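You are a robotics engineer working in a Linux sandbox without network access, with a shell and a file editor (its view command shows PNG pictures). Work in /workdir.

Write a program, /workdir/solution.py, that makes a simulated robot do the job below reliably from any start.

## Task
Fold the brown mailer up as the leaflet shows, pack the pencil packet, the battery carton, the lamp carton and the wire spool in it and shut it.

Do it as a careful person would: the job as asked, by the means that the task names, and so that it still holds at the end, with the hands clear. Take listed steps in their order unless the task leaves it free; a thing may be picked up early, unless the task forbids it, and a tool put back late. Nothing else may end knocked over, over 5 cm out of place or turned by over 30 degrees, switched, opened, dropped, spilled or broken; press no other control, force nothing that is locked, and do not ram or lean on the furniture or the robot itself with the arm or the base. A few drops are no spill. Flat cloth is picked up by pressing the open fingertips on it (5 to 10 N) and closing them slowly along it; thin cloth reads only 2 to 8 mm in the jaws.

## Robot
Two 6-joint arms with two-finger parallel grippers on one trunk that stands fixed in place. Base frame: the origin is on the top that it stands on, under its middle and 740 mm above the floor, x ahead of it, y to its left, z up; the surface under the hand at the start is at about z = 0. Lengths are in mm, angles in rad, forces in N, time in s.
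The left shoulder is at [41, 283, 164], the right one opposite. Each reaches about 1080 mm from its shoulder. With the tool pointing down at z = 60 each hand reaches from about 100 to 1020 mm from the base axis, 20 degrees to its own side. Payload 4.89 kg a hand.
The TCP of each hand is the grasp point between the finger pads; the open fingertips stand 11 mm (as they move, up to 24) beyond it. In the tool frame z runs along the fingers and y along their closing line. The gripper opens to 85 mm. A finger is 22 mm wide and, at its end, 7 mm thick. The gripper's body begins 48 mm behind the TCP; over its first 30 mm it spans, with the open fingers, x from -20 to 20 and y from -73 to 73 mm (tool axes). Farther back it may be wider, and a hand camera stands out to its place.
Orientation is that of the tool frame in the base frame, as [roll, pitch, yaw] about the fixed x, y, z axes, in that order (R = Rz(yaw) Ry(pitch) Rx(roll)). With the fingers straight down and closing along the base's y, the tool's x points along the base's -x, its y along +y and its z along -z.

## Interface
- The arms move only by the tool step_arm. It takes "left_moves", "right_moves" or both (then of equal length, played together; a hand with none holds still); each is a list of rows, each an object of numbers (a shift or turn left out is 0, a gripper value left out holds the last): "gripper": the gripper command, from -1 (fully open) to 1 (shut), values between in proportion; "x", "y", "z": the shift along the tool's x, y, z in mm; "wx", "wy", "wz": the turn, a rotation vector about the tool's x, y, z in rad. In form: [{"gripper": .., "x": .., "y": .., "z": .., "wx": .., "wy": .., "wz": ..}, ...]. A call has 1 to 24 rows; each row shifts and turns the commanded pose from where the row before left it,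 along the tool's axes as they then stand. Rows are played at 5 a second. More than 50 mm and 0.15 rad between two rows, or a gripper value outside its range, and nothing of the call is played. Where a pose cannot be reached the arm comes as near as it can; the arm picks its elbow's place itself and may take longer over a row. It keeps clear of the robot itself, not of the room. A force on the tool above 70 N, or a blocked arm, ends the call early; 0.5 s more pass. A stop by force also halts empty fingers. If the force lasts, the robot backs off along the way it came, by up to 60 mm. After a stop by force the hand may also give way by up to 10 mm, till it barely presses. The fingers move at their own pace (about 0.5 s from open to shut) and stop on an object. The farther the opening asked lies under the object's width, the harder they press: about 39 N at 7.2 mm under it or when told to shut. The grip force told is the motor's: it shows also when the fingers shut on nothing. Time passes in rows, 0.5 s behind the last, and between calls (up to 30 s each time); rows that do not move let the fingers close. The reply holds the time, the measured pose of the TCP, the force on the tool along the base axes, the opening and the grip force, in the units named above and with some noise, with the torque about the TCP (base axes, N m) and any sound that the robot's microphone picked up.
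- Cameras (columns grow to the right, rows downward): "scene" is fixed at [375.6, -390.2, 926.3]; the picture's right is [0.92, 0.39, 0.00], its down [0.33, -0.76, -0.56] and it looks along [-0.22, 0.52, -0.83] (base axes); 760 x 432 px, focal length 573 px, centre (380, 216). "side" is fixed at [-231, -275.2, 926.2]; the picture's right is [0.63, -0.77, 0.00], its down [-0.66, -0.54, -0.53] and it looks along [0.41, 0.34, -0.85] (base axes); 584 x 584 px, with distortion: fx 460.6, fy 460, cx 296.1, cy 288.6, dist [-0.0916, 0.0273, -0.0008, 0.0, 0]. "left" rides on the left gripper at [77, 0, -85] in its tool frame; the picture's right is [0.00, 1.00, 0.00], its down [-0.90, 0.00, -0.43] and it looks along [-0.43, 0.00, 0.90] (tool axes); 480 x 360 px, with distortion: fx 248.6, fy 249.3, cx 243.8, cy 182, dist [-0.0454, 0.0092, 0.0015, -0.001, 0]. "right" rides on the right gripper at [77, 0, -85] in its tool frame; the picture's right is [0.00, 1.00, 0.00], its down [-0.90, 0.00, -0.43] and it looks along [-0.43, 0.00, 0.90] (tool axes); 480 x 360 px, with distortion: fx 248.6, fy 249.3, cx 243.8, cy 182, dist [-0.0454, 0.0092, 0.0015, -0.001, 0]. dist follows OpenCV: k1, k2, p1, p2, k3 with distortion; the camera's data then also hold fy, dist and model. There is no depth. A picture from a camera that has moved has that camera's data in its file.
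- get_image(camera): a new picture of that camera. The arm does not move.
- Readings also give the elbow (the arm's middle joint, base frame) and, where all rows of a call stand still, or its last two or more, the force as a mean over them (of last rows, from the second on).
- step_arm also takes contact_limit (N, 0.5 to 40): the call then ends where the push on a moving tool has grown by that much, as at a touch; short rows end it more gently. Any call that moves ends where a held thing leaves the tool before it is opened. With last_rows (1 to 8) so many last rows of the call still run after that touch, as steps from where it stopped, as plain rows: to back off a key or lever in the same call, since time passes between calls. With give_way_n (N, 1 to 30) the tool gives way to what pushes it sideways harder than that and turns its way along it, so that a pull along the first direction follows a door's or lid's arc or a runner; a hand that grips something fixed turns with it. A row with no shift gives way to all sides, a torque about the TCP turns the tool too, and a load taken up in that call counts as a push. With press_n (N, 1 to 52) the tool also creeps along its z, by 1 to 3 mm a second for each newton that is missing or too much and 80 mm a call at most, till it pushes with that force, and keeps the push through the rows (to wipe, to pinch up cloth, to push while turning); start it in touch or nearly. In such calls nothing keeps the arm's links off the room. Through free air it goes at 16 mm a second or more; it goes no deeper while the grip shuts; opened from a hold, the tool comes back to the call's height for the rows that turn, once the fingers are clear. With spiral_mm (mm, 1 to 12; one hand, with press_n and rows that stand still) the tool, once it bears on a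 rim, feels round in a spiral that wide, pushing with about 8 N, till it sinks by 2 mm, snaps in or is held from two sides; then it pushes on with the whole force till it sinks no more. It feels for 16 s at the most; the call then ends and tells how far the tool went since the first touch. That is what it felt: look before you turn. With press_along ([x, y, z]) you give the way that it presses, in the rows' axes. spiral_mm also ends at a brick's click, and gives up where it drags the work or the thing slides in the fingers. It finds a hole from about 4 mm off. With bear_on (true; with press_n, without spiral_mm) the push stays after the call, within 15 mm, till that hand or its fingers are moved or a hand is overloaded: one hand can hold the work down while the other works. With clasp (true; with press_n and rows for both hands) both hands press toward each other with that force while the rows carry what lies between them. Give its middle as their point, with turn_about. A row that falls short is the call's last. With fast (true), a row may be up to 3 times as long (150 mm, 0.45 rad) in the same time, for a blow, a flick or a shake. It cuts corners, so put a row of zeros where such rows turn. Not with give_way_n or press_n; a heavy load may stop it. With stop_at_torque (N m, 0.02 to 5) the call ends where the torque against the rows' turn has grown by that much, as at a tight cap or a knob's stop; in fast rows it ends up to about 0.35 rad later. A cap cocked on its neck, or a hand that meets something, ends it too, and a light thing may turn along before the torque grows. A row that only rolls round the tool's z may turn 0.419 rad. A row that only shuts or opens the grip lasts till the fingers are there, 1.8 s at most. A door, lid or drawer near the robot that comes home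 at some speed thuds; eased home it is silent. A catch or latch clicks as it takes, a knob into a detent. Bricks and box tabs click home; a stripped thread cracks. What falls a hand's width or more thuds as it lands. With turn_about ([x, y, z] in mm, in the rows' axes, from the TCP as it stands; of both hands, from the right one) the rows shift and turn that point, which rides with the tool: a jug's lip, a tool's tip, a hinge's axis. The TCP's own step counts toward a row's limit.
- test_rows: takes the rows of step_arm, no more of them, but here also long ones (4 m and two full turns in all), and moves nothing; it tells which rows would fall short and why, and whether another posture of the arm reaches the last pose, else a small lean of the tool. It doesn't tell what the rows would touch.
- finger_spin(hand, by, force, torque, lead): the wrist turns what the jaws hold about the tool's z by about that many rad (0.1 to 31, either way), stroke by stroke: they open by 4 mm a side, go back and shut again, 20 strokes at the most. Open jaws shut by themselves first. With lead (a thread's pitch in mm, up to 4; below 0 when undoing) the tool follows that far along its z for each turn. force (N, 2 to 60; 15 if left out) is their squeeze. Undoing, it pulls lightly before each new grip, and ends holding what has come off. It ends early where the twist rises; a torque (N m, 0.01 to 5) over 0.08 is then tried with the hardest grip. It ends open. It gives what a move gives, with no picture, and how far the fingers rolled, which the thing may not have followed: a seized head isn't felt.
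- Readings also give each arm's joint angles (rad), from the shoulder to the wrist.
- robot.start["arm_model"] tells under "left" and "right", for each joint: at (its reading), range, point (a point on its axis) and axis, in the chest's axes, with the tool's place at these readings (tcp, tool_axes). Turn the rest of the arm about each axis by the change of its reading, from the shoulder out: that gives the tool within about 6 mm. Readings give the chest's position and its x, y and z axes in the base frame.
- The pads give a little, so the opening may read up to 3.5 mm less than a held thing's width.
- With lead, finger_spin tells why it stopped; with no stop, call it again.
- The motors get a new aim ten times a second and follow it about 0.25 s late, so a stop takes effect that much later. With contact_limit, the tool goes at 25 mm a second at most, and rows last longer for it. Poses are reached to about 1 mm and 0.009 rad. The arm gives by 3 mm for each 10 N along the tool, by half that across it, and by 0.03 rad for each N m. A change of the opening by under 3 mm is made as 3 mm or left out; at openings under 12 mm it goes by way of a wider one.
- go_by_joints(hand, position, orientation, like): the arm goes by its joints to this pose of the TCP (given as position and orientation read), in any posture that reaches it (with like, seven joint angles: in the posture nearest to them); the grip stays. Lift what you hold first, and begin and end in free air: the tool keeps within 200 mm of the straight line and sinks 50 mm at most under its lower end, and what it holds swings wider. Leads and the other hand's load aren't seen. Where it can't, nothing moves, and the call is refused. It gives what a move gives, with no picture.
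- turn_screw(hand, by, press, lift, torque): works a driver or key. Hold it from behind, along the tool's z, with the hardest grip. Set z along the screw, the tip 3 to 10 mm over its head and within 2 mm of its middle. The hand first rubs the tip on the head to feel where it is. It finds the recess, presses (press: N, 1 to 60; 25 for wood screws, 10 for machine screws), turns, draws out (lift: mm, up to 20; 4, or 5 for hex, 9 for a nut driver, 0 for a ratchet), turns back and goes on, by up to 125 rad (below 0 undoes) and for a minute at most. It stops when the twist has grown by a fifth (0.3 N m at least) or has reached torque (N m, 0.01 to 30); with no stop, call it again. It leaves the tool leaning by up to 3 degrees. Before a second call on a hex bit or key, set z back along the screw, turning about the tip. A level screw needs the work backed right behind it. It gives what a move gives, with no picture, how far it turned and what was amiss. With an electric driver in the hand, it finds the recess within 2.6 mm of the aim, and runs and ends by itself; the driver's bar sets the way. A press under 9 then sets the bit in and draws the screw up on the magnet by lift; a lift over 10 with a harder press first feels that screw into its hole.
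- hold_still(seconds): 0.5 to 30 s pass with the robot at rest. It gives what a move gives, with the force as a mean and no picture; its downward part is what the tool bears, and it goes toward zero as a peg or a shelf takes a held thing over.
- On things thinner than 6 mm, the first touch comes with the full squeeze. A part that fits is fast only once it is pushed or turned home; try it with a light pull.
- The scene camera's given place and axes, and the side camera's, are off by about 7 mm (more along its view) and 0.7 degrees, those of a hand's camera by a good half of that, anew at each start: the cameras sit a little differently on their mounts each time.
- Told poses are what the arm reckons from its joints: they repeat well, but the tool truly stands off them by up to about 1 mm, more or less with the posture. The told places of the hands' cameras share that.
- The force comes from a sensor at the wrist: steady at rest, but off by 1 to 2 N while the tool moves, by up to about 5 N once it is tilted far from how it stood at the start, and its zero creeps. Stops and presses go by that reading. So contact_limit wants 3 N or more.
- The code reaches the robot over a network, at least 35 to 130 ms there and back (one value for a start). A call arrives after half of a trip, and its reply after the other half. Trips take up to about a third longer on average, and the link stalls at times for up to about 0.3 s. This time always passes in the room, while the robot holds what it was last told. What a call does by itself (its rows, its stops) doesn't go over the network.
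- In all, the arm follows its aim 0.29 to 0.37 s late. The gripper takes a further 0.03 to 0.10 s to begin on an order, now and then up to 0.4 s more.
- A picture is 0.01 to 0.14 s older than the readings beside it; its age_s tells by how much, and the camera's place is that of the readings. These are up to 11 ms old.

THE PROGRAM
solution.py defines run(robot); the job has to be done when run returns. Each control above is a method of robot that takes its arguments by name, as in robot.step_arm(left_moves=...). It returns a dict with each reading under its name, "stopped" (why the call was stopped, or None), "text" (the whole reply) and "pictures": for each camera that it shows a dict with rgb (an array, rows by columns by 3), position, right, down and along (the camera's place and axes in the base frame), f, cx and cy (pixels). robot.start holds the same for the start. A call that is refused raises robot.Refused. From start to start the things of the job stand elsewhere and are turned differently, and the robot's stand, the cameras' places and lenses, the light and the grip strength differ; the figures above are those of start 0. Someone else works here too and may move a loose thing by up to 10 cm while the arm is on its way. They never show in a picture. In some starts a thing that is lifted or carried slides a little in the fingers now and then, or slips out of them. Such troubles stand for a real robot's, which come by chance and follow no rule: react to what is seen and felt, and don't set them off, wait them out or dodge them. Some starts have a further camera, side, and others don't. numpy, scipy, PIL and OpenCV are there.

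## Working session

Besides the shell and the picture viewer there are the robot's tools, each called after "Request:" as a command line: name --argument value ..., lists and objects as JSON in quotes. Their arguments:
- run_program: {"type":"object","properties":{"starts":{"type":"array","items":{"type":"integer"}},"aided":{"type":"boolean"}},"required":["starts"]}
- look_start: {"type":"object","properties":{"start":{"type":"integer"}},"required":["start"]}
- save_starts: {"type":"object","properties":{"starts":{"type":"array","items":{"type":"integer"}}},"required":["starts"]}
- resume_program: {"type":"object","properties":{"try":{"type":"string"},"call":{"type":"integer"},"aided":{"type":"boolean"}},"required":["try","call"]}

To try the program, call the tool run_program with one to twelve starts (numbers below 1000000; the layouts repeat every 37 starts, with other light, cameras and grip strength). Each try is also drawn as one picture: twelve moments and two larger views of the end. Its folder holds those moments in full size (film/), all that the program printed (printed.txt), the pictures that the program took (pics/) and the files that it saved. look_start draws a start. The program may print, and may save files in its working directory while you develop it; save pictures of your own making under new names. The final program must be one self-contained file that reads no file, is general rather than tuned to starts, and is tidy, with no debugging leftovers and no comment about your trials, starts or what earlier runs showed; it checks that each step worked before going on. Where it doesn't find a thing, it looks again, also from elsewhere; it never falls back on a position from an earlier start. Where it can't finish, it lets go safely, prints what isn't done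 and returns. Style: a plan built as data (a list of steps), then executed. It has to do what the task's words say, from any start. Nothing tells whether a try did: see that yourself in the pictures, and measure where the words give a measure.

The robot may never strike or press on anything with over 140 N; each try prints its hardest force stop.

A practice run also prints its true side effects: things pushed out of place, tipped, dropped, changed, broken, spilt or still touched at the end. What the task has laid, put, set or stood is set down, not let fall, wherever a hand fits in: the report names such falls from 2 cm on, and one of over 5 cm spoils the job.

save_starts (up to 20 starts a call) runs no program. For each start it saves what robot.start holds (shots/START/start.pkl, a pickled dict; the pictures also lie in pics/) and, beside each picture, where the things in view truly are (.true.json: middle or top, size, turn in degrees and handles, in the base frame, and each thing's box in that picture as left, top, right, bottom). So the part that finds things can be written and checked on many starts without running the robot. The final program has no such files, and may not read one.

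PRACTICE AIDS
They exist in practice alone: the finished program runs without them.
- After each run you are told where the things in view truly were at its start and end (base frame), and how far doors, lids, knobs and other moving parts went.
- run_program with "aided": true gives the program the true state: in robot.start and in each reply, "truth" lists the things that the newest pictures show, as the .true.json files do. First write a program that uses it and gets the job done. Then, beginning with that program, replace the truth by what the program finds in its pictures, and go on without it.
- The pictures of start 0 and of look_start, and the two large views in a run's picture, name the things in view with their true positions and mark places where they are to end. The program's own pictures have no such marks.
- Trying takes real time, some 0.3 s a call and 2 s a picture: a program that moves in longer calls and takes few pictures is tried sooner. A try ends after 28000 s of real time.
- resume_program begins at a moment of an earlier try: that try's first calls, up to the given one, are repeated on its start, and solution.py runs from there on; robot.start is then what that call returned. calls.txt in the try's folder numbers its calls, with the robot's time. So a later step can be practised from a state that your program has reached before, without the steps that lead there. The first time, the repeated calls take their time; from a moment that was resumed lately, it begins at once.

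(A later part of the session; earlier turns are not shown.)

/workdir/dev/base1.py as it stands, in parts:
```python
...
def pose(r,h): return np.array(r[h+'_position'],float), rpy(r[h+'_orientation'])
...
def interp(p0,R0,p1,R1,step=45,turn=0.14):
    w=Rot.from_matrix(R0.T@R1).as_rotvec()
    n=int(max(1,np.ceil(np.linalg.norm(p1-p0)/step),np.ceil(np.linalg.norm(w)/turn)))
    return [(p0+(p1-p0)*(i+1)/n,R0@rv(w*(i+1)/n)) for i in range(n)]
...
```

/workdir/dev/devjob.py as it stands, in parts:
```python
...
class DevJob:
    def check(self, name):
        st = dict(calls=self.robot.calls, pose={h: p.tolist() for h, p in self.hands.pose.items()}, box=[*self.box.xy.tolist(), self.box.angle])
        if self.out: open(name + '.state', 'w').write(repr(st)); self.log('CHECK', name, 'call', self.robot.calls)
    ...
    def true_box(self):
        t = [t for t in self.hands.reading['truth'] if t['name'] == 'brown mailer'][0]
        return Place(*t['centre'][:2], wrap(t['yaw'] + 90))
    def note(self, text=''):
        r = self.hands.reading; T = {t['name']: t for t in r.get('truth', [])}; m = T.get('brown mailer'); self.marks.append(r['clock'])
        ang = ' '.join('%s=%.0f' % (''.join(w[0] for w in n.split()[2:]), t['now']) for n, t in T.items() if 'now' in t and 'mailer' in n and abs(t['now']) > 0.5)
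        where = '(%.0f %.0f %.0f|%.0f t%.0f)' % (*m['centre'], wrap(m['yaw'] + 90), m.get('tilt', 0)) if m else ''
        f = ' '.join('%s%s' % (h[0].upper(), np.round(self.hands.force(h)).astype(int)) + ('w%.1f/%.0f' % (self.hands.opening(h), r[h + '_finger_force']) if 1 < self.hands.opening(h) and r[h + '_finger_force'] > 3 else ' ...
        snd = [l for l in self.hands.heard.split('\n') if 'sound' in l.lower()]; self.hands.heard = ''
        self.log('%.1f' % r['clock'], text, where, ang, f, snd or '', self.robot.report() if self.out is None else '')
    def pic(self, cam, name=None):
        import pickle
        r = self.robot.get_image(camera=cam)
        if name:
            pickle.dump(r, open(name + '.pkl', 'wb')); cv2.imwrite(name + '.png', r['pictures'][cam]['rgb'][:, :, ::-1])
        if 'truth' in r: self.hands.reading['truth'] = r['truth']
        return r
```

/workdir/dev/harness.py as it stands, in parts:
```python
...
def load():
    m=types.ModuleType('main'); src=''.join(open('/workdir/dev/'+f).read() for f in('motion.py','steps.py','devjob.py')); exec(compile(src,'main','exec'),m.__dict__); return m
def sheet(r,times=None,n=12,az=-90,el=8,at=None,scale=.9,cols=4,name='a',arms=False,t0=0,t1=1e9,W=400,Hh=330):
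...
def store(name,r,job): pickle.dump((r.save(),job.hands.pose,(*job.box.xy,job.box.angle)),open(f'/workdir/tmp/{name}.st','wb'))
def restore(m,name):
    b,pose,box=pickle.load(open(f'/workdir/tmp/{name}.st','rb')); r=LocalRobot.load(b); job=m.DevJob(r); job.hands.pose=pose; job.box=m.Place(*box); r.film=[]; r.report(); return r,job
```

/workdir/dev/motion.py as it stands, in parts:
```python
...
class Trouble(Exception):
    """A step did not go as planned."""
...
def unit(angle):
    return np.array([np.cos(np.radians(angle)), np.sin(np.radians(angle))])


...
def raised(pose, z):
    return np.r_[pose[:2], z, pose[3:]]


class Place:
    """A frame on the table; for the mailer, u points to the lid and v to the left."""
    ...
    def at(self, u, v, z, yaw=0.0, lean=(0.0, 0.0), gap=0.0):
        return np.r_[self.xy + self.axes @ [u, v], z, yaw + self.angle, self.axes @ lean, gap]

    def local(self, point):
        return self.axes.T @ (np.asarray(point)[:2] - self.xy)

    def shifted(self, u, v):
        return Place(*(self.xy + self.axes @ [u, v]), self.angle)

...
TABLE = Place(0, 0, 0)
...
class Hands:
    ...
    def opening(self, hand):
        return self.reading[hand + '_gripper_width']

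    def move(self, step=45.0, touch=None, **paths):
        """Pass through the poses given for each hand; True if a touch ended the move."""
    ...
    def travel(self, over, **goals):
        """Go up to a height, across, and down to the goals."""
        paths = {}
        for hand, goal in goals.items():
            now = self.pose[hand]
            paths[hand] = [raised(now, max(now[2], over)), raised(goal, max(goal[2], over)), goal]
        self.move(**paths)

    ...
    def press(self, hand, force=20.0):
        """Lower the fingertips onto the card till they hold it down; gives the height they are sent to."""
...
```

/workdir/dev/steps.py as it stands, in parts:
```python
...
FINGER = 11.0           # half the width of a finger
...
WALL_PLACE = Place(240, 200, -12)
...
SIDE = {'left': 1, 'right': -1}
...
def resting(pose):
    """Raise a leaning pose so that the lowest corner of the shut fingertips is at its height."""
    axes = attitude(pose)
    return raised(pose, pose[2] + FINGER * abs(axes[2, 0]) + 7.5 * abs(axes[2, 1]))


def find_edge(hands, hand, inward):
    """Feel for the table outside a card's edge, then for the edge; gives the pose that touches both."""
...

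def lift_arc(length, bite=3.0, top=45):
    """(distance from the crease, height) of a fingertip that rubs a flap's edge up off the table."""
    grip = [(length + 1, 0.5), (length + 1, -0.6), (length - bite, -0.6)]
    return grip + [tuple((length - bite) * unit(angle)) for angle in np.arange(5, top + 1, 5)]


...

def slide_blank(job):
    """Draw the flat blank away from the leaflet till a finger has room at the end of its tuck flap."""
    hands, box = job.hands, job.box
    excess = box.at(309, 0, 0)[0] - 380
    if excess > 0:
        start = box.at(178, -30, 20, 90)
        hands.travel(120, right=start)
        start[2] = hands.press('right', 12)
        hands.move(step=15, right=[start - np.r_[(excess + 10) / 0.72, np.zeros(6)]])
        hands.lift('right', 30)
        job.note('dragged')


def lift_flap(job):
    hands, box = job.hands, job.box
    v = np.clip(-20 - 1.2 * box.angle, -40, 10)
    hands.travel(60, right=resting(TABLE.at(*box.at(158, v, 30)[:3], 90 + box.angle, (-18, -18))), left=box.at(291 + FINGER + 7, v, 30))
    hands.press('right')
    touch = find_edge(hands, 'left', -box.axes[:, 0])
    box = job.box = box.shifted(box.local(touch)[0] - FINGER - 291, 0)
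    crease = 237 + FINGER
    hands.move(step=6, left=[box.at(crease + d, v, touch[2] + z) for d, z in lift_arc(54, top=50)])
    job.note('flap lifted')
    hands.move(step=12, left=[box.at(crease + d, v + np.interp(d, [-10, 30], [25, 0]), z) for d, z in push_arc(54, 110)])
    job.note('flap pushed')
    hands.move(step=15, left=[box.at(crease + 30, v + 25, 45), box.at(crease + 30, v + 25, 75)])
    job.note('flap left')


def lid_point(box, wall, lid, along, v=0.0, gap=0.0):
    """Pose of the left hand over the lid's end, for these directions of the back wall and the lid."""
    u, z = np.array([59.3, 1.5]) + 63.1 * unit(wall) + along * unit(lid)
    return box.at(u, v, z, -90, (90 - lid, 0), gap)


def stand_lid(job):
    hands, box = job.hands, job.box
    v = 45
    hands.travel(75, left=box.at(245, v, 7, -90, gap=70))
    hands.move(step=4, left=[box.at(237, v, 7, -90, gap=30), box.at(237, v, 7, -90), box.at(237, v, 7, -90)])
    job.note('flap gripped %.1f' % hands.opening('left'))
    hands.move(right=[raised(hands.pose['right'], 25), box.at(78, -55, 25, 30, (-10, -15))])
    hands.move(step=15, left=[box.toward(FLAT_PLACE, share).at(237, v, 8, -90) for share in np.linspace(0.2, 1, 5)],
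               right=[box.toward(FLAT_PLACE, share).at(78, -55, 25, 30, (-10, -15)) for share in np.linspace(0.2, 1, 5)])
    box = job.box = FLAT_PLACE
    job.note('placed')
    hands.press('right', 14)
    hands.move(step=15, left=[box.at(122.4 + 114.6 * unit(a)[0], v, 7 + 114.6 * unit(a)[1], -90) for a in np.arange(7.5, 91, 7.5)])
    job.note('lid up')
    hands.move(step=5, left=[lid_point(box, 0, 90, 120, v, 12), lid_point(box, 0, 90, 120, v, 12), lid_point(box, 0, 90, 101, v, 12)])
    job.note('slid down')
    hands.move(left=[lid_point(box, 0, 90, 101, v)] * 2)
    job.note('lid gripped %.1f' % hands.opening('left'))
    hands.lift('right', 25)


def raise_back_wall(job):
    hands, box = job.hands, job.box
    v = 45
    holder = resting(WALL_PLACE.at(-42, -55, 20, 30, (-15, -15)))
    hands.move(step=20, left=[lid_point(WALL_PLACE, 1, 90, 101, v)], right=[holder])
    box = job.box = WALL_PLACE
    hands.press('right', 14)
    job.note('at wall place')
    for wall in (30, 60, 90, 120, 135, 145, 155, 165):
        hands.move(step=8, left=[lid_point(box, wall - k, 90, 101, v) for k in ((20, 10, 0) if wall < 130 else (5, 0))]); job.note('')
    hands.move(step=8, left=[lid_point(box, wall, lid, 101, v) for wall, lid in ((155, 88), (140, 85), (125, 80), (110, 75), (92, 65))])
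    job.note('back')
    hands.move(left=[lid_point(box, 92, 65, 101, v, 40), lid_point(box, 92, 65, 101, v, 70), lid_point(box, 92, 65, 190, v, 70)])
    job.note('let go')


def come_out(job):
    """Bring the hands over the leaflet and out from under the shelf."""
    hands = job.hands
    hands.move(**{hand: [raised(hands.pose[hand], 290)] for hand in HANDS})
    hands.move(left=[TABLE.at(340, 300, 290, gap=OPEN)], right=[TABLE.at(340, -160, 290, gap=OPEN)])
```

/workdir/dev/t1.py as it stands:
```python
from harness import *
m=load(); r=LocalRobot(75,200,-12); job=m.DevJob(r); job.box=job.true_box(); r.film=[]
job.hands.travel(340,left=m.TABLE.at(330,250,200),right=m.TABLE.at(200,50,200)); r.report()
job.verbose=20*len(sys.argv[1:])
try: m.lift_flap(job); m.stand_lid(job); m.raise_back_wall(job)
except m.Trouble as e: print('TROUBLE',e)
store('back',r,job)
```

```bash
/workdir/dev/L
```

```text
68.3 (1,) (115 200 2|-12 t0) tf=2 l=89 L[ 2 -1  3]w3.3/17 R[1 0 0]  
[]
69.5 (0.5,) (68 202 2|-9 t0) tf=24 l=60 bw=1 L[1 0 0] R[1 0 0]  
[]
71.1 (1,) (70 208 2|-11 t0) tf=26 l=64 L[ 2 -2  3]w3.3/40 R[-2  1  1]  
[]
72.1 (1,) (70 208 2|-11 t0) tf=26 l=64 L[ 2 -2  3]w3.3/40 R[-2  1  1]  
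[]
73.3 (0.72,) (69 207 2|-10 t0) tf=27 l=62 L[1 1 0] R[ 0 -1  1]  
[]
74.4 (1.0,) (70 209 2|-11 t0) tf=26 l=64 L[ 2 -1  2]w3.3/39 R[-2  0  2]  
[]
76.9 (0.6, 1) (69 209 2|-10 t0) tf=27 l=64 L[ 2 -1  2]w3.3/39 R[-1  0  2]  
[]
78.1 (0.6,) (69 208 2|-10 t0) tf=28 l=61 L[1 1 0] R[ 1 -1  0]  
[]
79.3 (0.99,) (69 209 2|-10 t0) tf=27 l=64 L[ 2 -2  3]w3.3/39 R[-2  0  2]  
[]
80.3 (1,) (69 209 2|-10 t0) tf=27 l=64 L[ 3 -1  3]w3.3/40 R[-2  0  1]  
[]
```

```bash
cd /workdir/dev; python - <<'E'
s=open('motion.py').read()
s+='''
    def grip(self, hand, least, most):
        """Shut the fingers firmly on something whose thickness lies in this range."""
        shut = np.r_[self.pose[hand][:6], 0]
        for _ in range(3):
            self.move(**{hand: [shut]})
            width = self.opening(hand)
            if self.reading[hand + '_finger_force'] > 28:
                break
            self.move(**{hand: [np.r_[shut[:6], max(width + 6, 12)]]})
        if not least <= width <= most:
            raise Trouble(f'the {hand} fingers shut to {width:.0f} mm')
'''
open('motion.py','w').write(s)
s=open('steps.py').read()
a=s.index('def lid_point'); b=s.index('def stand_lid')
s=s[:a]+'''def lid_point(box, wall, lid, depth, v=0.0, gap=0.0, tilt=0.0):
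    """Pose of the left hand over the lid's end, for these directions of the back wall and the lid."""
    u, z = np.array([59.3, 1.5]) + 63.1 * unit(wall) + 114.6 * unit(lid) - depth * unit(lid - tilt)
    return box.at(u, v, z, -90, (90 - lid + tilt, 0), gap)


'''+s[b:]
s=s.replace("90, 120, v","90, -5, v").replace(", 101, v",", 14, v").replace(", 190, v",", -75, v")
s=s.replace("    hands.move(left=[lid_point(box, 0, 90, 14, v)] * 2)\n","    hands.move(left=[lid_point(box, 0, 90, 14, v)])\n    job.note('first')\n    hands.grip('left', 1.5, 6)\n")
s=s.replace("lid_point(WALL_PLACE, 1, 90, 14, v)]","lid_point(WALL_PLACE, 1, 90, 14, v, tilt=-6)]")
s=s.replace("lid_point(box, wall - k, 90, 14, v)","lid_point(box, wall - k, 90, 14, v, tilt=np.interp(wall - k, [0, 60, 110, 165], [0, 20, 20, 10]))")
open('steps.py','w').write(s)
E
./mk 019 flap <<'E'
stand_lid(job); job.check('lid')
raise_back_wall(job); job.check('back')
job.pic('left','a')
E
```

```text
(no output)
```

Request:
resume_program --try "019_start2" --call 23 --aided true

```text
start 2: the program ran to its end; ended at 101 s after 29 calls; force stops 0; side effects: kit box is still touched; kit box front is still touched; picture: runs/022_start2/film.png
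truly, at the start (base frame, mm): brown mailer middle [158.0, 210.0, 2.0], turned -99.0 degrees; pencil packet middle [211.0, -168.0, 13.0], turned -87.0 degrees; brown mailer inside top [162.0, 209.0, 3.0], turned -99.0 degrees; battery carton middle [149.0, -156.0, 14.0], turned -95.0 degrees; lamp carton middle [86.0, -178.0, 13.0], turned -84.0 degrees; wire spool middle [21.0, -159.0, 14.0], turned -90.0 degrees; mailer leaflet middle [551.0, 135.0, 133.0], turned -109.0 degrees; brown mailer tuck flap middle [420.0, 169.0, 2.0], turned to -0.0 degrees (shut 90.0, open 0.0); brown mailer lid middle [335.0, 182.0, 2.0], turned to -0.0 degrees (shut 90.0, open 0.0); brown mailer left lid wing middle [353.0, 291.0, 2.0], turned to 0.0 degrees (shut 90.0, open 0.0); brown mailer right lid wing middle [319.0, 73.0, 2.0], turned to 0.0 degrees (shut 90.0, open 0.0); calculator middle [620.0, -475.0, 10.0], turned -102.0 degrees; brown mailer back wall middle [248.0, 196.0, 2.0], turned to -0.0 degrees (shut 90.0, open 0.0); brown mailer left back ear middle [265.0, 316.0, 2.0], turned to 0.0 degrees (shut 90.0, open 0.0); brown mailer right back ear middle [227.0, 76.0, 2.0], turned to 0.0 degrees (shut 90.0, open 0.0); orange t-shirt middle [359.0, -441.0, 39.0], its own corners (two of the hem, then the upper outer ends) [[419.0, -417.0, 5.0], [368.0, -464.0, 5.0], [251.0, -430.0, 5.0], [334.0, -402.0, 5.0]], the middle of its top edge [343.0, -419.0, 80.0], 17% lying open
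truly, at the end (base frame, mm): brown mailer middle [248.0, 199.0, 2.0], turned -102.0 degrees; pencil packet middle [211.0, -168.0, 13.0], turned -87.0 degrees; brown mailer inside top [252.0, 198.0, 3.0], turned -102.0 degrees; battery carton middle [149.0, -156.0, 14.0], turned -95.0 degrees; lamp carton middle [86.0, -178.0, 13.0], turned -84.0 degrees; wire spool middle [21.0, -159.0, 14.0], turned -90.0 degrees; brown mailer right front ear middle [135.0, 99.0, 4.0], turned to 0.5 degrees (shut 90.0, open 0.0); brown mailer front wall middle [160.0, 218.0, 4.0], turned to 5.1 degrees (shut 90.0, open 0.0); brown mailer tuck flap middle [365.0, 173.0, 181.0], turned to -14.2 degrees (shut 90.0, open 0.0); brown mailer right outer wall middle [220.0, 72.0, 2.0], turned to 0.8 degrees (shut 90.0, open 0.0); brown mailer right wall top middle [213.0, 38.0, 2.0], turned to 0.0 degrees (shut 90.0, open 0.0); brown mailer right inner wall middle [205.0, 4.0, 3.0], turned to 0.0 degrees (shut 90.0, open 0.0); brown mailer right back ear middle [303.0, 63.0, 20.0], turned to -0.3 degrees (shut 90.0, open 0.0); brown mailer back wall middle [330.0, 181.0, 21.0], turned to 37.4 degrees (shut 90.0, open 0.0); brown mailer lid middle [356.0, 175.0, 97.0], turned to 51.1 degrees (shut 90.0, open 0.0); brown mailer left lid wing middle [379.0, 283.0, 98.0], turned to 0.4 degrees (shut 90.0, open 0.0)
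truly, parts that move: brown mailer tuck flap turns from 90 (shut) to 0 (open) degrees: -0 at the start, -63.5 to 103.1 on the way, -14.2 at the end; brown mailer lid turns from 90 (shut) to 0 (open) degrees: -0 at the start, -0 to 92.3 on the way, 51.1 at the end; brown mailer left lid wing turns from 90 (shut) to 0 (open) degrees: 0 at the start, 0 to 0.4 on the way, 0.4 at the end; brown mailer right lid wing turns from 90 (shut) to 0 (open) degrees: 0 at the start, 0 to 0.4 on the way, 0.4 at the end; brown mailer back wall turns from 90 (shut) to 0 (open) degrees: -0 at the start, -0.1 to 79.4 on the way, 37.4 at the end; brown mailer left back ear turns from 90 (shut) to 0 (open) degrees: 0 at the start, 0 to 0.2 on the way, 0.2 at the end; brown mailer right back ear turns from 90 (shut) to 0 (open) degrees: 0 at the start, -0.3 to 0.3 on the way, -0.3 at the end; brown mailer left outer wall turns from 90 (shut) to 0 (open) degrees: -0 at the start, -0 to 0.1 on the way, 0.1 at the end
```

```bash
/workdir/dev/L
```

```text
46.6 flap gripped 3.3 (69 223 2|-14 t0) tf=90 L[-2  1 -1]w3.3/40 R[ 3 -2 20]  
51.2 placed (115 200 2|-12 t0) tf=88 l=2 L[0 1 0]w2.7/39 R[ 1 -1  0]  
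57.0 lid up (115 199 2|-12 t0) tf=2 bw=2 l=88 L[3 3 0]w3.3/39 R[-1 -4 13]  
59.8 slid down (115 199 2|-12 t0) tf=14 l=87 L[2 0 3] R[-1 -3 12]  
65.6 first (115 199 2|-12 t0) tf=2 l=89 L[2 0 3]w3.3/17 R[-1 -3 12]  
75.9 lid gripped 2.7 (115 199 2|-12 t0) tf=1 l=89 L[1 0 0]w2.7/40 R[ 0 -3 12]  
CHECK lid call 38
81.7 at wall place (249 198 2|-13 t0) tf=2 l=92 bw=2 L[-1  1  2]w3.3/40 R[ 0 -4 12]  
83.9  (247 200 10|-12 t8) tf=-13 fw=8 l=79 row=2 bw=8 L[7 3 0]w5.7/43 R[-2 -2 12]  
85.8  (245 200 17|-12 t14) tf=-33 fw=14 l=77 row=2 bw=12 L[8 4 2]w9.3/45 R[-4 -2 12]  
87.8  (244 201 21|-11 t18) tf=-46 fw=18 l=81 row=3 bw=18 L[7 4 2]w11.7/45 R[-4 -2 12]  
89.8  (247 200 4|-12 t2) tf=-47 fw=5 l=45 row=1 bw=73 L[4 4 2]w10.5/45 R[-3 -3 12]  
91.2  (247 200 2|-12 t0) tf=-49 fw=5 l=45 row=1 bw=79 L[4 4 5]w10.5/45 R[-3 -2 12]  
92.4  (247 200 2|-12 t0) tf=-54 fw=5 l=55 row=1 bw=76 L[4 4 7]w11.1/45 R[-3 -2 12]  
93.6  (247 200 2|-12 t0) tf=-59 fw=5 l=65 row=1 bw=73 L[4 4 7]w11.7/44 R[-3 -3 12]  
94.8  (247 200 2|-12 t0) tf=-64 fw=5 l=76 row=1 bw=69 L[3 4 7]w11.7/44 R[-2 -3 12]  
98.8 back (248 199 2|-12 t0) tf=-32 fw=5 l=50 row=1 bw=45 L[0 3 2]w4.8/42 R[-2 -2 11]  
100.4 let go (248 199 2|-12 t0) fw=5 tf=-14 row=1 bw=37 l=51 L[-1  1  0] R[-1 -2 12]  
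CHECK back call 51
```

```bash
cd /workdir/dev; python - <<'E'
s=open('steps.py').read()
a=s.index('def raise_back_wall'); b=s.index('def come_out')
s=s[:a]+'''def raise_back_wall(job):
    hands, box = job.hands, job.box
    v = 45
    holder = resting(WALL_PLACE.at(-3, -15, 20, 20, (-18, -12)))
    hands.move(step=20, left=[lid_point(WALL_PLACE, 1, 90, 14, v)], right=[holder])
    box = job.box = WALL_PLACE
    hands.press('right')
    job.note('at wall place')
    hands.move(step=10, left=[lid_point(box, wall, 90, 14, v, tilt=wall / 9) for wall in range(10, 91, 10)])
    job.note('upright')
    hands.move(step=10, left=[lid_point(box, 90, 90, 14, v, tilt=25) + [0, 0, 2, 0, 0, 0, 0]])
    job.note('taut')
    hands.move(step=8, left=[lid_point(box, wall, lid, 14, v, tilt=tilt) for wall, lid, tilt in ((105, 85, 20), (115, 82, 12), (128, 80, 5))])
    job.note('over')
    hands.move(right=[raised(holder, 15), holder + [-30, -60, 30, 0, 0, 0, 0]])
    job.note('free')
    for wall in (140, 150, 158, 165):
        hands.move(step=6, left=[lid_point(box, wall, 80, 14, v, tilt=3)]); job.note('')
    hands.move(step=8, left=[lid_point(box, wall, lid, 14, v) for wall, lid in ((150, 78), (135, 75), (120, 72), (105, 68), (92, 62))])
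    job.note('back')
    hands.move(left=[lid_point(box, 92, 62, 14, v, 40), lid_point(box, 92, 62, 14, v, 70), lid_point(box, 92, 62, -75, v, 70)])
    job.note('let go')


'''+s[b:]
open('steps.py','w').write(s)
E
python t1.py | tail -12 | cut -c1-200
./mk 022 lid <<'E'
raise_back_wall(job); job.check('back')
job.pic('left','a')
E
```

```text
47.1 lid gripped 2.6 (113 199 1|-12 t0) l=90 rbe=1 rlw=1 L[-3  0  2]w2.6/39 R[ 0 -1 15]  F4/15 back wall<rpad> lid<lpad> tuck flap<lpad>
53.4 at wall place (239 199 1|-12 t0) bw=1 l=89 rbe=1 rlw=1 L[-1  0  1]w2.6/39 R[ 4  1 19]  F4/25 back wall<rpad> lid<lpad> tuck flap<lpad> base<rpad>
57.5 upright (239 199 2|-12 t0) bw=104 l=-23 tf=-2 rbe=1 rlw=1 L[ 4  0 -7]w2.9/39 R[ 1  1 19]  F11/19 base<rpad> lid<lpad> tuck flap<lpad>
59.0 taut (239 199 3|-12 t1) fw=1 bw=104 l=-23 tf=-17 rbe=1 rlw=1 L[ 4  0 -9]w6.4/39 R[ 0  1 22]  F10/22 base<rpad> lid<lpad> tuck flap<lpad>
60.7 over (239 199 1|-12 t0) fw=1 bw=130 l=-51 tf=-4 rlw=1 L[ 4 -1 -1]w3.3/39 R[ 0  1 18]  F9/22 base<rpad> lid<lpad> tuck flap<lpad>
62.0 free (229 201 1|-12 t0) fw=1 bw=127 l=-52 rlw=1 L[1 0 1]w2.6/39 R[0 0 0]  F4/17 base<rpad> lid<lpad> tuck flap<lpad>
63.3  (230 201 1|-12 t0) fw=1 bw=138 l=-61 tf=1 lbe=-2 rbe=-2 rlw=1 L[-3  1  7]w2.6/39 R[0 0 0]  F8/0 lid<lpad> tuck flap<lpad>
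64.4  (230 201 1|-12 t0) fw=1 bw=142 l=-65 lbe=-16 rbe=-16 rlw=1 L[ 5 -1 24]w2.6/39 R[0 0 0]  F26/0 lid<lpad> tuck flap<lpad>
65.5  (232 200 1|-12 t0) fw=1 bw=157 l=-80 lbe=-87 rbe=-87 rlw=1 L[-2  0  5]w2.6/39 R[0 0 0]  F34/0 lid<lpad> tuck flap<lpad>
66.6  (232 200 1|-12 t0) fw=1 bw=161 l=-84 lbe=-90 rbe=-90 rlw=1 L[ 1  0 15]w2.6/39 R[0 0 0]  F15/0 lid<lpad> tuck flap<lpad>
70.3 back (241 198 1|-12 t0) fw=1 bw=94 l=-32 lbe=-69 rbe=-69 rlw=1 L[-1  0  4]w2.6/39 R[0 0 0]  F14/0 lid<lpad> tuck flap<lpad>
71.8 let go (241 198 2|-12 t0) fw=1 bw=83 l=-60 tf=12 lbe=-69 rbe=-69 rlw=1 L[0 0 0] R[0 0 0]  F2/0 lid<lpad> tuck flap<llnk,lpad>
```

Request:
resume_program --try "022_start2" --call 38 --aided true

```text
start 2: the program ran to its end; ended at 103 s after 15 calls; force stops 0; side effects: none; picture: runs/023_start2/film.png
truly, at the start (base frame, mm): brown mailer middle [158.0, 210.0, 2.0], turned -99.0 degrees; pencil packet middle [211.0, -168.0, 13.0], turned -87.0 degrees; brown mailer inside top [162.0, 209.0, 3.0], turned -99.0 degrees; battery carton middle [149.0, -156.0, 14.0], turned -95.0 degrees; lamp carton middle [86.0, -178.0, 13.0], turned -84.0 degrees; wire spool middle [21.0, -159.0, 14.0], turned -90.0 degrees; mailer leaflet middle [551.0, 135.0, 133.0], turned -109.0 degrees; brown mailer tuck flap middle [420.0, 169.0, 2.0], turned to -0.0 degrees (shut 90.0, open 0.0); brown mailer lid middle [335.0, 182.0, 2.0], turned to -0.0 degrees (shut 90.0, open 0.0); brown mailer left lid wing middle [353.0, 291.0, 2.0], turned to 0.0 degrees (shut 90.0, open 0.0); brown mailer right lid wing middle [319.0, 73.0, 2.0], turned to 0.0 degrees (shut 90.0, open 0.0); calculator middle [620.0, -475.0, 10.0], turned -102.0 degrees;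 brown mailer back wall middle [248.0, 196.0, 2.0], turned to -0.0 degrees (shut 90.0, open 0.0); brown mailer left back ear middle [265.0, 316.0, 2.0], turned to 0.0 degrees (shut 90.0, open 0.0); brown mailer right back ear middle [227.0, 76.0, 2.0], turned to 0.0 degrees (shut 90.0, open 0.0); orange t-shirt middle [359.0, -441.0, 39.0], its own corners (two of the hem, then the upper outer ends) [[419.0, -417.0, 5.0], [368.0, -464.0, 5.0], [251.0, -430.0, 5.0], [334.0, -402.0, 5.0]], the middle of its top edge [343.0, -419.0, 80.0], 17% lying open
truly, at the end (base frame, mm): brown mailer middle [234.0, 200.0, 2.0], turned -102.0 degrees; pencil packet middle [211.0, -168.0, 13.0], turned -87.0 degrees; brown mailer inside top [238.0, 200.0, 3.0], turned -102.0 degrees; battery carton middle [149.0, -156.0, 14.0], turned -95.0 degrees; lamp carton middle [86.0, -178.0, 13.0], turned -84.0 degrees; wire spool middle [21.0, -159.0, 14.0], turned -90.0 degrees; brown mailer tuck flap middle [394.0, 167.0, 174.0], turned to 2.5 degrees (shut 90.0, open 0.0); brown mailer right outer wall middle [207.0, 73.0, 2.0], turned to 0.0 degrees (shut 90.0, open 0.0); brown mailer right front ear middle [121.0, 100.0, 2.0], turned to 0.4 degrees (shut 90.0, open 0.0); brown mailer right back ear middle [279.0, 68.0, 30.0], turned to -12.4 degrees (shut 90.0, open 0.0); brown mailer right wall top middle [200.0, 39.0, 2.0], turned to 0.0 degrees (shut 90.0, open 0.0); brown mailer back wall middle [299.0, 187.0, 32.0], turned to 76.6 degrees (shut 90.0, open 0.0); brown mailer front wall middle [145.0, 219.0, 2.0], turned to 0.5 degrees (shut 90.0, open 0.0); brown mailer right lid wing middle [319.0, 70.0, 108.0], turned to 0.4 degrees (shut 90.0, open 0.0); brown mailer right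 inner wall middle [193.0, 6.0, 2.0], turned to -0.0 degrees (shut 90.0, open 0.0); brown mailer lid middle [341.0, 178.0, 107.0], turned to -26.2 degrees (shut 90.0, open 0.0)
truly, parts that move: brown mailer tuck flap turns from 90 (shut) to 0 (open) degrees: -0 at the start, -18.7 to 89.6 on the way, 2.5 at the end; brown mailer lid turns from 90 (shut) to 0 (open) degrees: -0 at the start, -74.1 to 89.4 on the way, -26.2 at the end; brown mailer left lid wing turns from 90 (shut) to 0 (open) degrees: 0 at the start, 0 to 0.4 on the way, 0.4 at the end; brown mailer right lid wing turns from 90 (shut) to 0 (open) degrees: 0 at the start, 0 to 0.4 on the way, 0.4 at the end; brown mailer back wall turns from 90 (shut) to 0 (open) degrees: -0 at the start, -0.1 to 149.5 on the way, 76.6 at the end; brown mailer left back ear turns from 90 (shut) to 0 (open) degrees: 0 at the start, 0 to 0.2 on the way, 0.2 at the end; brown mailer right back ear turns from 90 (shut) to 0 (open) degrees: 0 at the start, -27.2 to 0.3 on the way, -12.4 at the end; brown mailer right outer wall turns from 90 (shut) to 0 (open) degrees: 0 at the start, 0 to 0.4 on the way, 0 at the end
```

```bash
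/workdir/dev/L
```

```text
82.6 at wall place (238 201 2|-12 t0) tf=2 l=87 bw=2 L[-1  0  2]w3.3/39 R[ 0 -5 19]  
86.8 upright (237 201 2|-12 t0) tf=-5 bw=93 l=-8 L[ 5  4 -5]w3.6/40 R[-1 -4 20]  
88.4 taut (237 202 3|-12 t1) tf=-19 bw=95 l=-11 L[ 4  4 -7]w6.9/44 R[-3 -3 21]  
90.2 over (237 202 2|-12 t0) tf=-4 bw=124 l=-45 L[4 6 4]w3.6/41 R[-2 -3 19]  
91.6 free (231 201 2|-12 t0) tf=-2 l=-45 bw=122 L[1 0 5]w3.3/40 R[1 0 0]  
93.0  (230 202 2|-12 t0) tf=1 l=-58 bw=134 L[-2  0  9]w2.7/40 R[1 0 0]  
94.2  (230 202 2|-12 t0) tf=1 l=-64 rbe=-6 bw=140 L[ 2 -1 20]w2.7/40 R[1 0 0]  
95.4  (230 202 2|-12 t0) tf=1 l=-69 rbe=-16 bw=145 L[ 2 -2 28]w3.3/40 R[1 0 0]  
96.6  (230 202 2|-12 t0) tf=2 l=-74 rbe=-27 bw=150 L[ 4  0 36]w3.3/40 R[1 0 0]  
100.3 back (234 200 2|-12 t0) tf=1 l=-25 rbe=-12 bw=87 L[-2  1  0]w2.7/40 R[1 0 0]  
102.6 let go (234 200 2|-12 t0) tf=2 rbe=-12 bw=77 l=-26 L[-2  0  1] R[1 0 0]  
CHECK back call 52
```

```bash
cd /workdir/dev
python - <<'E'
s=open('steps.py').read()
a=s.index('def lift_arc'); b=s.index('def slide_blank')
s=s[:a]+'''def rub_up(hands, hand, crease, length, yaw):
    """Lift a flat flap by rubbing a fingertip up its edge; crease.u points out along the flap.

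    Gives how much farther out than expected the edge was felt."""
    hands.travel(80, **{hand: crease.at(length + FINGER + 9, 0, 25, yaw)})
    touch = find_edge(hands, hand, -crease.axes[:, 0])
    shift = crease.local(touch)[0] - FINGER - length
    bite = length - 3
    way = [(length + 1, 0.5), (length + 1, -0.6), (bite, -0.6)] + [bite * unit(angle) for angle in range(5, 51, 5)]
    hands.move(step=6, **{hand: [crease.at(shift + FINGER + d, 0, touch[2] + z, yaw) for d, z in way]})
    hands.move(step=12, **{hand: [crease.at(shift + FINGER + length + 6, 0, 0.8 * length, yaw)]})
    return shift


def push_arc(length, top):
    """(distance from the crease, height) of a fingertip that gets behind a lifted flap and pushes it over."""
    rising = [length * unit(angle) - (1, 13) for angle in (20, 28, 36, 44, 52)]
    radius = 0.75 * length
    over = [radius * unit(angle) + 1.5 * unit(angle - 90) + (0, 1.5) for angle in np.linspace(90, top, int(top - 80) // 10 + 1)]
    return [(length + 6, 5)] + rising + [(0.4 * length, radius - 3)] + over


'''+s[b:]
a=s.index('def lift_flap'); b=s.index('def lid_point')
s=s[:a]+'''def lift_flap(job):
    hands, box = job.hands, job.box
    v = np.clip(-20 - 1.2 * box.angle, -40, 10)
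    hands.travel(60, right=resting(TABLE.at(*box.at(158, v, 30)[:3], 90 + box.angle, (-18, -18))))
    hands.press('right')
    box = job.box = box.shifted(rub_up(hands, 'left', box.shifted(237, v), 54, 0), 0)
    job.note('flap lifted')
    crease = box.shifted(237 + FINGER, v)
    hands.move(step=12, left=[crease.at(d, np.interp(d, [-10, 30], [25, 0]), z) for d, z in push_arc(54, 110)])
    job.note('flap pushed')
    hands.move(step=15, left=[crease.at(30, 25, 45), crease.at(30, 25, 75)])


'''+s[b:]
a=s.index("    hands.move(step=10, left=[lid_point(box, wall, 90, 14, v, tilt=wall / 9)"); b=s.index('def come_out')
s=s[:a]+'''    rising = [(wall, 90, wall / 6) for wall in range(10, 91, 10)] + [(105, 87, 15), (115, 85, 10), (125, 84, 5)]
    hands.move(step=10, left=[lid_point(box, wall, lid, 14, v, tilt=tilt) for wall, lid, tilt in rising])
    job.note('over')
    hands.move(right=[raised(holder, 15), holder + [-30, -60, 30, 0, 0, 0, 0]])
    hands.move(step=6, left=[lid_point(box, wall, 84, 14, v, tilt=3) for wall in (140, 150, 160)])
    job.note('pressed')
    hands.move(step=8, left=[lid_point(box, wall, lid, 14, v) for wall, lid in ((150, 82), (135, 79), (120, 75), (105, 70), (88, 62))])
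    hands.move(left=[lid_point(box, 88, 62, 14, v, 30), lid_point(box, 88, 62, 14, v, 60), lid_point(box, 88, 62, -75, v, 60)])
    job.note('let go')
    job.box = box.shifted(-5, 0)


def raise_front_wall(job):
    hands, box = job.hands, job.box
    hands.move(right=[box.at(-135, -90, 80, 20)])
    hands.travel(250, left=resting(box.at(12, 25, 25, -90, (0, 5))))
    hands.press('left', 26)
    job.note('held')
    box = job.box = box.shifted(-rub_up(hands, 'right', box.shifted(-59, -45, 180), 60.5, -180), 0)
    job.note('wall lifted')
    way = []
    for d, z in push_arc(60.5, 152):
        share = np.interp(d, [-10, 45], [1, 0])
        way.append(box.at(-59 - FINGER - d, -45 - 20 * share, z + 2 * share, 0, (0, -18 * share)))
    hands.move(step=10, right=way)
    job.note('wall pushed')
    hands.move(step=15, right=[way[-3], way[-5], way[-7], way[-7] + [-30, 0, 40, 0, 0, 0, 0]])
    job.note('wall left')


def fold_ear(job, hand, end):
    """Push an ear round its upright crease till it lies against its wall; end is -1 in front, 1 at the back."""
    hands, box, side = job.hands, job.box, SIDE[hand]
    lean = (-12 if end > 0 else 0, 15 * side)

    def finger(angle, radius, tilt):
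        along, behind = unit(angle)[::-1] * (-end, side), unit(angle - 90)[::-1] * (-end, side)
        u, v = np.array([end * (59 + tilt), side * 94.5]) + radius * along + behind * 1.5 + np.tanh(4 * behind) * (FINGER, 7.5)
        return resting(box.at(u, v, 18, 0, lean))

    hands.travel(85, **{hand: finger(-25, 42, 14)})
    way = [finger(angle, 40, np.interp(angle, [0, 45, 120, 170], [6, 0, 3, 10])) for angle in range(0, 171, 17)]
    hands.move(step=12, **{hand: way})
    job.note('ear pushed')
    hands.move(step=15, **{hand: [way[-2], way[-3], way[-4], way[-5], finger(70, 44, 3), raised(finger(70, 44, 3), 85)]})
    job.note('ear left')


def roll_side(job, hand):
    hands, box, side = job.hands, job.box, SIDE[hand]
    shift = rub_up(hands, hand, box.shifted(0, side * 168.5, side * 90), 60, -180 * side * (side > 0) + 180 * (side < 0))
    box = job.box = box.shifted(0, side * shift)
    job.note('side lifted %.1f' % shift)

    def finger(d, z, lean=0.0, gap=0.0):
        """Pose with the leading corner of the inner finger this far outside the outer wall's crease."""
        reach = gap / 2 + 7.5
        return box.at(0, side * (98.2 + d + reach * unit(lean)[0]), z - reach * unit(lean)[1], 0, (0, side * lean), gap)

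    way = [finger(137, 48), finger(137, 5), finger(126, 8), finger(118, 22), finger(105, 36, 5), finger(85, 48, 10),
           finger(60, 55, 15), finger(35, 60, 20), finger(15, 70, 25), finger(-5, 85, 25),
           finger(-22, 90, 25, 15), finger(-36, 82, 25, 32), finger(-46, 68, 25, 44), finger(-48, 52, 20, 44),
           finger(-42, 36, 10, 38), finger(-30, 22, 3, 26), finger(-20, 14, 0, 14)]
    for pose in way:
        hands.move(step=10, **{hand: [pose]}); job.note('')
    hands.move(**{hand: [box.at(0, side * 94.5, 14)]})
    job.note('pinched')
    hands.move(**{hand: [box.at(0, side * 94.5, 14, gap=40)]})
    job.note('opened')


'''+s[b:]
open('steps.py','w').write(s)
s=open('motion.py').read()
s=s.replace('''    def shifted(self, u, v):
        return Place(*(self.xy + self.axes @ [u, v]), self.angle)''','''    def shifted(self, u, v, turned=0.0):
        return Place(*(self.xy + self.axes @ [u, v]), self.angle + turned)''')
open('motion.py','w').write(s)
E
python t1.py | tail -5 | cut -c1-200
cat > t2.py <<'E'
from harness import *
m=load(); r,job=restore(m,'back'); job.box=job.true_box()
for n in('left','right'):
    i=list(r.J).index(n+' back ear'); r.d.qpos[r.adr[i]]=-0.2; r.m.qpos_spring[r.adr[i]]=-0.05
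try:
    m.raise_front_wall(job); store('front',r,job); m.fold_ear(job,'right',-1); m.fold_ear(job,'right',1); store('ears',r,job); m.roll_side(job,'right')
except m.Trouble as e: print('TROUBLE',e); job.note()
sheet(r,job.marks[8:][:20],az=168,el=5,scale=.75,at=[0,-90,90],W=260,Hh=210,cols=5)
E
python t2.py | cut -c1-230
```

```text
49.9 lid gripped 2.6 (114 198 1|-12 t0) l=90 rbe=1 rlw=1 row=1 L[0 0 2]w2.6/39 R[ 0 -1 16]  F2/16 back wall<rpad> lid<lpad> tuck flap<lpad>
56.2 at wall place (239 199 1|-12 t0) bw=1 l=89 rbe=1 rlw=1 L[-1  0  1]w2.6/39 R[ 4  1 19]  F3/25 back wall<rpad> lid<lpad> tuck flap<lpad> base<rpad>
61.1 over (239 199 1|-12 t0) bw=127 l=-44 tf=-4 rbe=1 rlw=1 L[ 4 -1 -2]w3.3/39 R[ 0  1 18]  F10/19 base<rpad> lid<lpad> tuck flap<lpad>
64.5 pressed (232 200 1|-12 t0) fw=1 bw=159 l=-78 lbe=-90 rbe=-90 rlw=1 L[-2  0  5]w2.6/39 R[0 0 0]  F53/17 base<rpad> lid<lpad> tuck flap<lpad>
69.7 let go (240 199 2|-12 t0) fw=1 bw=84 l=-50 tf=15 lbe=-69 rbe=-69 rlw=1 L[0 0 0] R[0 0 0]  F6/0 lid<lpad> tuck flap<llnk,lpad>
77.6 held (240 199 1|-12 t0) fw=1 bw=75 l=-50 tf=15 lbe=-11 rbe=-11 L[ 0 -2 25] R[0 0 0]  F30/0 base<lpad>  !! arms=16(shoulder-knuck)
91.8 wall lifted (241 199 1|-12 t0) fw=20 bw=75 l=-51 tf=15 lbe=-11 rbe=-11 L[ 4  0 25] R[0 0 0]  F26/14 base<lpad> table<rpad> front wall<rpad>  !! arms=-19(shoulder-cam)
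97.1 wall pushed (243 198 1|-10 t0) fw=133 bw=75 l=-51 tf=15 lfe=-8 lbe=-11 rfe=-8 rbe=-11 L[14 -4 25] R[-28  10  37]  F29/49 base<lpad> front wall<lfol,rpad>  !! arms=-20(shoulder-cam)
99.2 wall left (243 198 1|-10 t0) fw=73 bw=75 l=-51 tf=16 lfe=-9 lbe=-11 rfe=-9 rbe=-11 L[10 -2 25] R[0 0 0]  F29/46 base<lpad> front wall<lfol,rpad>
105.8 ear pushed (242 198 1|-10 t0) fw=50 bw=74 l=-51 tf=16 lfe=-5 lbe=-11 rfe=170 rbe=-11 L[ 6 -1 25] R[ 1 -2  1]  F27/2 base<lpad> right front ear<rbrk,rpad>  !! arms=21(rear-knuck)
108.9 ear left (242 198 1|-10 t0) fw=53 bw=74 l=-51 tf=16 lfe=-4 lbe=-11 rfe=89 rbe=-11 L[ 5 -1 25] R[0 0 0]  F26/4 base<lpad> right front ear<rbrk,rfol,rpad>  !! arms=21(rear-knuck)
115.7 ear pushed (220 257 1|-48 t0) fw=65 bw=16 l=-25 tf=19 lfe=-4 lbe=-1 rfe=89 rbe=16 rlw=-4 L[-3  9 25] R[-1 -1  2]  F30/39 base<lpad> right back ear<rpad> back wall<rpad> lid<rpad>  !! arms=-1(rear-knuck)
118.8 ear left (220 257 1|-48 t0) fw=65 bw=29 l=-45 tf=19 lfe=-4 lbe=-1 rfe=89 rbe=-1 rlw=-7 L[-3  7 25] R[0 0 0]  F27/3 base<lpad> lid<rpad> back wall<lpad,rpad> right back ear<rpad> right lid wing<rpad>  !! arms=-0(rear-knuck)
TROUBLE the edge of the card was not felt
130.4  (220 257 1|-48 t0) fw=65 bw=29 l=-45 tf=19 lfe=-4 lbe=-1 rfe=89 rbe=-1 rlw=-6 L[-2  4 25] R[0 0 0]  F26/4 base<lpad> back wall<lpad> table<rpad>
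```

```bash
cd /workdir/dev; python - <<'E'
s=open('steps.py').read()
s=s.replace("hands.move(right=[box.at(-135, -90, 80, 20)])","hands.move(right=[box.at(-90, -110, 80, 90), box.at(-120, -90, 80, 180)])")
s=s.replace("left=resting(box.at(12, 25, 25, -90, (0, 5)))","left=resting(box.at(18, 35, 25, -15, (0, 5)))")
s=s.replace("box.shifted(-59, -45, 180), 60.5, -180)","box.shifted(-59, -45, 180), 60.5, 0)")
s=s.replace("z + 2 * share, 0, (0, -18 * share))","z + 2 * share, 180, (0, -18 * share))")
a=s.index('def fold_ear'); b=s.index('def roll_side')
s=s[:a]+'''def fold_ear(job, hand, end):
    """Push an ear round its upright crease till it nearly lies on its wall; end is -1 in front, 1 at the back."""
    hands, box, side = job.hands, job.box, SIDE[hand]
    lean = (-12 if end > 0 else 0, 15 * side)

    def finger(angle, radius, z=6.0):
        along, behind = unit(angle)[::-1] * (-end, side), unit(angle - 90)[::-1] * (-end, side)
        u, v = np.array([end * 61, side * 94.5]) + radius * along + behind * 1.5 + np.tanh(4 * behind) * (FINGER, 7.5)
        return resting(box.at(u, v, z, 0, lean))

    hands.travel(85, **{hand: finger(0, 85, 25)})
    way = [finger(-20, 80, 15), finger(-30, 48)] + [finger(angle, 40) for angle in np.linspace(0, 162, 10)]
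    hands.move(step=12, **{hand: way})
    job.note('ear pushed')
    hands.move(step=15, **{hand: [way[-2], way[-3], way[-4], way[-5], finger(65, 46), finger(65, 46, 85)]})
    job.note('ear left')


'''+s[b:]
s=s.replace("-180 * side * (side > 0) + 180 * (side < 0))","-180 * side)")
open('steps.py','w').write(s)
E
python t2.py | cut -c1-230
```

```text
83.0 held (240 199 1|-12 t0) fw=1 bw=75 l=-50 tf=15 lbe=-11 rbe=-11 L[ 0 -1 25] R[0 0 0]  F29/0 base<lpad>
97.0 wall lifted (241 199 1|-11 t0) fw=20 bw=75 l=-51 tf=15 lbe=-11 rbe=-11 L[ 3  0 26] R[0 0 0]  F26/14 base<lpad> table<rpad> front wall<rpad>  !! arms=-4(shoulder-rear)
102.3 wall pushed (243 198 1|-10 t0) fw=136 bw=74 l=-51 tf=16 lfe=-19 lbe=-11 rfe=-19 rbe=-11 L[ 6 -3 26] R[-20   7  31]  F27/39 base<lpad> front wall<rpad>  !! arms=-3(shoulder-rear)
104.4 wall left (243 198 1|-10 t0) fw=75 bw=74 l=-51 tf=16 lfe=-7 lbe=-11 rfe=-7 rbe=-11 L[ 4 -2 26] R[0 0 0]  F27/36 base<lpad> front wall<rpad>
118.2 ear pushed (243 198 1|-10 t0) fw=52 bw=74 l=-52 tf=16 lfe=-5 lbe=-11 rfe=165 rbe=-11 L[ 0  0 26] R[ 2 -1 -1]  F26/2 base<lpad> right front ear<rbrk,rfol,rlnk,rpad>  !! pole=6(r:cam) arms=17(knuck-knuck)
121.3 ear left (243 198 1|-10 t0) fw=55 bw=74 l=-52 tf=16 lfe=-3 lbe=-11 rfe=75 rbe=-11 L[ 0  0 26] R[0 0 0]  F26/20 base<lpad> right front ear<rbrk,rfol,rpad>  !! arms=17(knuck-knuck)
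129.8 ear pushed (244 204 1|-9 t0) fw=58 bw=73 l=-55 tf=16 lfe=-3 lbe=-10 rfe=75 rbe=146 rlw=-9 L[ 0  5 26] R[-1  0  0]  F31/35 base<lpad> right back ear<rbrk,rfol,rpad> right lid wing<rcpl>  !! arms=3(knuck-knuck)
132.9 ear left (244 204 1|-9 t0) fw=58 bw=71 l=-55 tf=16 lfe=-3 lbe=-10 rfe=75 rbe=72 rlw=-9 L[ 0  3 26] R[0 0 0]  F26/1 base<lpad> right back ear<rbrk,rfol,rpad>  !! arms=8(knuck-knuck)
149.8 side lifted -5.3 (244 205 1|-9 t0) fw=59 bw=71 l=-55 tf=16 lfe=-3 lbe=-10 rfe=76 rbe=72 rlw=-9 row=13 rwt=-8 riw=-8 L[ 1  2 26] R[0 0 0]  F26/15 base<lpad> table<rpad> right inner wall<rpad>
154.1  (244 205 1|-9 t0) fw=59 bw=71 l=-55 tf=16 lfe=-3 lbe=-10 rfe=76 rbe=72 rlw=-9 row=13 rwt=-8 riw=-8 L[ 0  1 26] R[0 0 0]  F26/0 base<lpad>
155.8  (244 205 1|-9 t0) fw=59 bw=71 l=-55 tf=16 lfe=-3 lbe=-10 rfe=76 rbe=72 rlw=-9 row=13 rwt=-8 riw=-8 L[ 0  1 26] R[0 0 0]  F26/0 base<lpad>
156.9  (244 205 1|-9 t0) fw=59 bw=70 l=-55 tf=16 lfe=-3 lbe=-10 rfe=76 rbe=72 rlw=-9 row=26 rwt=-20 riw=-21 L[ 0  1 26] R[-1 -1  0]  F26/2 base<lpad> right inner wall<rbrk>
158.0  (244 205 1|-9 t0) fw=59 bw=70 l=-55 tf=16 lfe=-3 lbe=-10 rfe=76 rbe=72 rlw=-8 row=40 rwt=-25 riw=-28 L[ 0  1 26] R[-1 -1  0]  F26/2 base<lpad> right inner wall<rbrk>
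159.1  (244 205 1|-9 t0) fw=59 bw=70 l=-55 tf=16 lfe=-3 lbe=-10 rfe=76 rbe=74 rlw=-8 row=55 rwt=-28 riw=-39 L[ 0  1 26] R[-1 -1  0]  F26/2 base<lpad> right inner wall<rbrk>
160.4  (244 205 1|-9 t0) fw=59 bw=70 l=-55 tf=16 lfe=-3 lbe=-10 rfe=80 rbe=83 rlw=-8 row=73 rwt=-28 riw=-55 L[ 0  1 26] R[-1 -1  0]  F26/2 base<lpad> right inner wall<rbrk>
161.7  (244 205 1|-9 t0) fw=59 bw=70 l=-55 tf=16 lfe=-3 lbe=-10 rfe=96 rbe=101 rlw=-8 row=94 rwt=-28 riw=-72 L[ 0  0 26] R[-1 -2  0]  F26/2 base<lpad> right inner wall<rbrk>
163.0  (244 205 1|-9 t0) fw=53 bw=51 l=-55 tf=16 lfe=-3 lbe=-6 rfe=124 rbe=133 rlw=-8 row=112 rwt=-10 riw=-98 L[ 0  0 26] R[-1 -3  1]  F26/4 base<lpad> right inner wall<rbrk>
164.3  (244 205 1|-9 t0) fw=53 bw=50 l=-55 tf=16 lfe=-3 lbe=-6 rfe=111 rbe=111 rlw=-8 row=103 rwt=9 riw=-72 L[ 0  0 26] R[-1 -1  1]  F26/4 base<lpad> right inner wall<rbrk,rfol,rlnk>
165.6  (244 205 1|-9 t0) fw=53 bw=50 l=-55 tf=16 lfe=-3 lbe=-6 rfe=111 rbe=111 rlw=-8 row=103 rwt=19 riw=-57 L[ 0  0 26] R[-1 -1  0]  F26/2 base<lpad> right inner wall<rbrk,rlnk>
166.7  (244 205 1|-9 t0) fw=54 bw=50 l=-55 tf=16 lfe=-3 lbe=-6 rfe=112 rbe=113 rlw=-8 row=103 rwt=30 riw=-28 L[ 0  0 26] R[ 0 -1  0]  F26/1 base<lpad> right inner wall<rbrk>
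167.8  (244 205 1|-9 t0) fw=55 bw=51 l=-55 tf=16 lfe=-3 lbe=-6 rfe=116 rbe=116 rlw=-8 row=103 rwt=45 riw=-12 L[ 0  0 26] R[0 0 2]  F26/2 base<lpad> right inner wall<rbrk,rpad>
168.9  (244 205 1|-9 t0) fw=52 bw=51 l=-55 tf=16 lfe=-3 lbe=-6 rfe=133 rbe=134 rlw=-8 row=113 rwt=100 riw=-79 L[ 0  1 26] R[-1 -2 13]  F26/32 base<lpad> right inner wall<lcpl,rpad>
170.0  (244 205 1|-9 t0) fw=39 bw=45 l=-55 tf=16 lfe=-3 lbe=-5 rfe=153 rbe=156 rlw=-8 row=130 rwt=59 riw=-75 L[ 0  1 26] R[0 0 4]  F26/14 base<lpad> right inner wall<lcpl,rbrk,rpad> right wall top<rpad>
171.1  (244 205 1|-9 t0) fw=37 bw=36 l=-54 tf=16 lfe=-3 lbe=-3 rfe=163 rbe=157 rlw=-8 row=140 rwt=35 riw=-69 L[ 0  1 26] R[ 0 -1  8]  F26/8 base<lpad> right wall top<rpad> right inner wall<lcpl> right outer wall<rpad>  !! arms=17(
172.2  (244 205 1|-9 t0) fw=34 bw=31 l=-48 tf=17 lfe=-3 lbe=-3 rfe=162 rbe=155 rlw=-8 row=142 rwt=32 riw=-71 L[ 0  1 26] R[ 0 -1 15]  F26/16 base<lpad> right outer wall<rbrk,rpad> right inner wall<lcpl>  !! arms=4(knuck-knuck)
173.1  (244 205 1|-9 t0) fw=33 bw=31 l=-48 tf=17 lfe=-3 lbe=-3 rfe=161 rbe=155 rlw=-8 row=142 rwt=32 riw=-70 L[ 0  1 26] R[ 0 -1 17]  F26/17 base<lpad> right outer wall<rbrk> right inner wall<lcpl>  !! arms=-1(knuck-knuck)
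174.0 pinched (244 205 1|-9 t0) fw=34 bw=32 l=-48 tf=17 lfe=-3 lbe=-3 rfe=151 rbe=146 rlw=-8 row=133 rwt=41 riw=-65 L[ 0  1 26] R[ 0 -1  5]  F26/15 base<lpad> right outer wall<rbrk>  !! arms=1(knuck-knuck)
174.9 opened (245 211 1|-10 t0) fw=28 bw=24 l=-38 tf=17 lfe=-2 lbe=-2 rfe=159 rbe=153 rlw=-7 row=144 rwt=27 riw=-75 L[ 3 12 25] R[ -6 -24  11]w37.8/12  F29/29 base<lpad> right outer wall<rbrk,rpad> right inner wall<lcpl>  !! arms=
```

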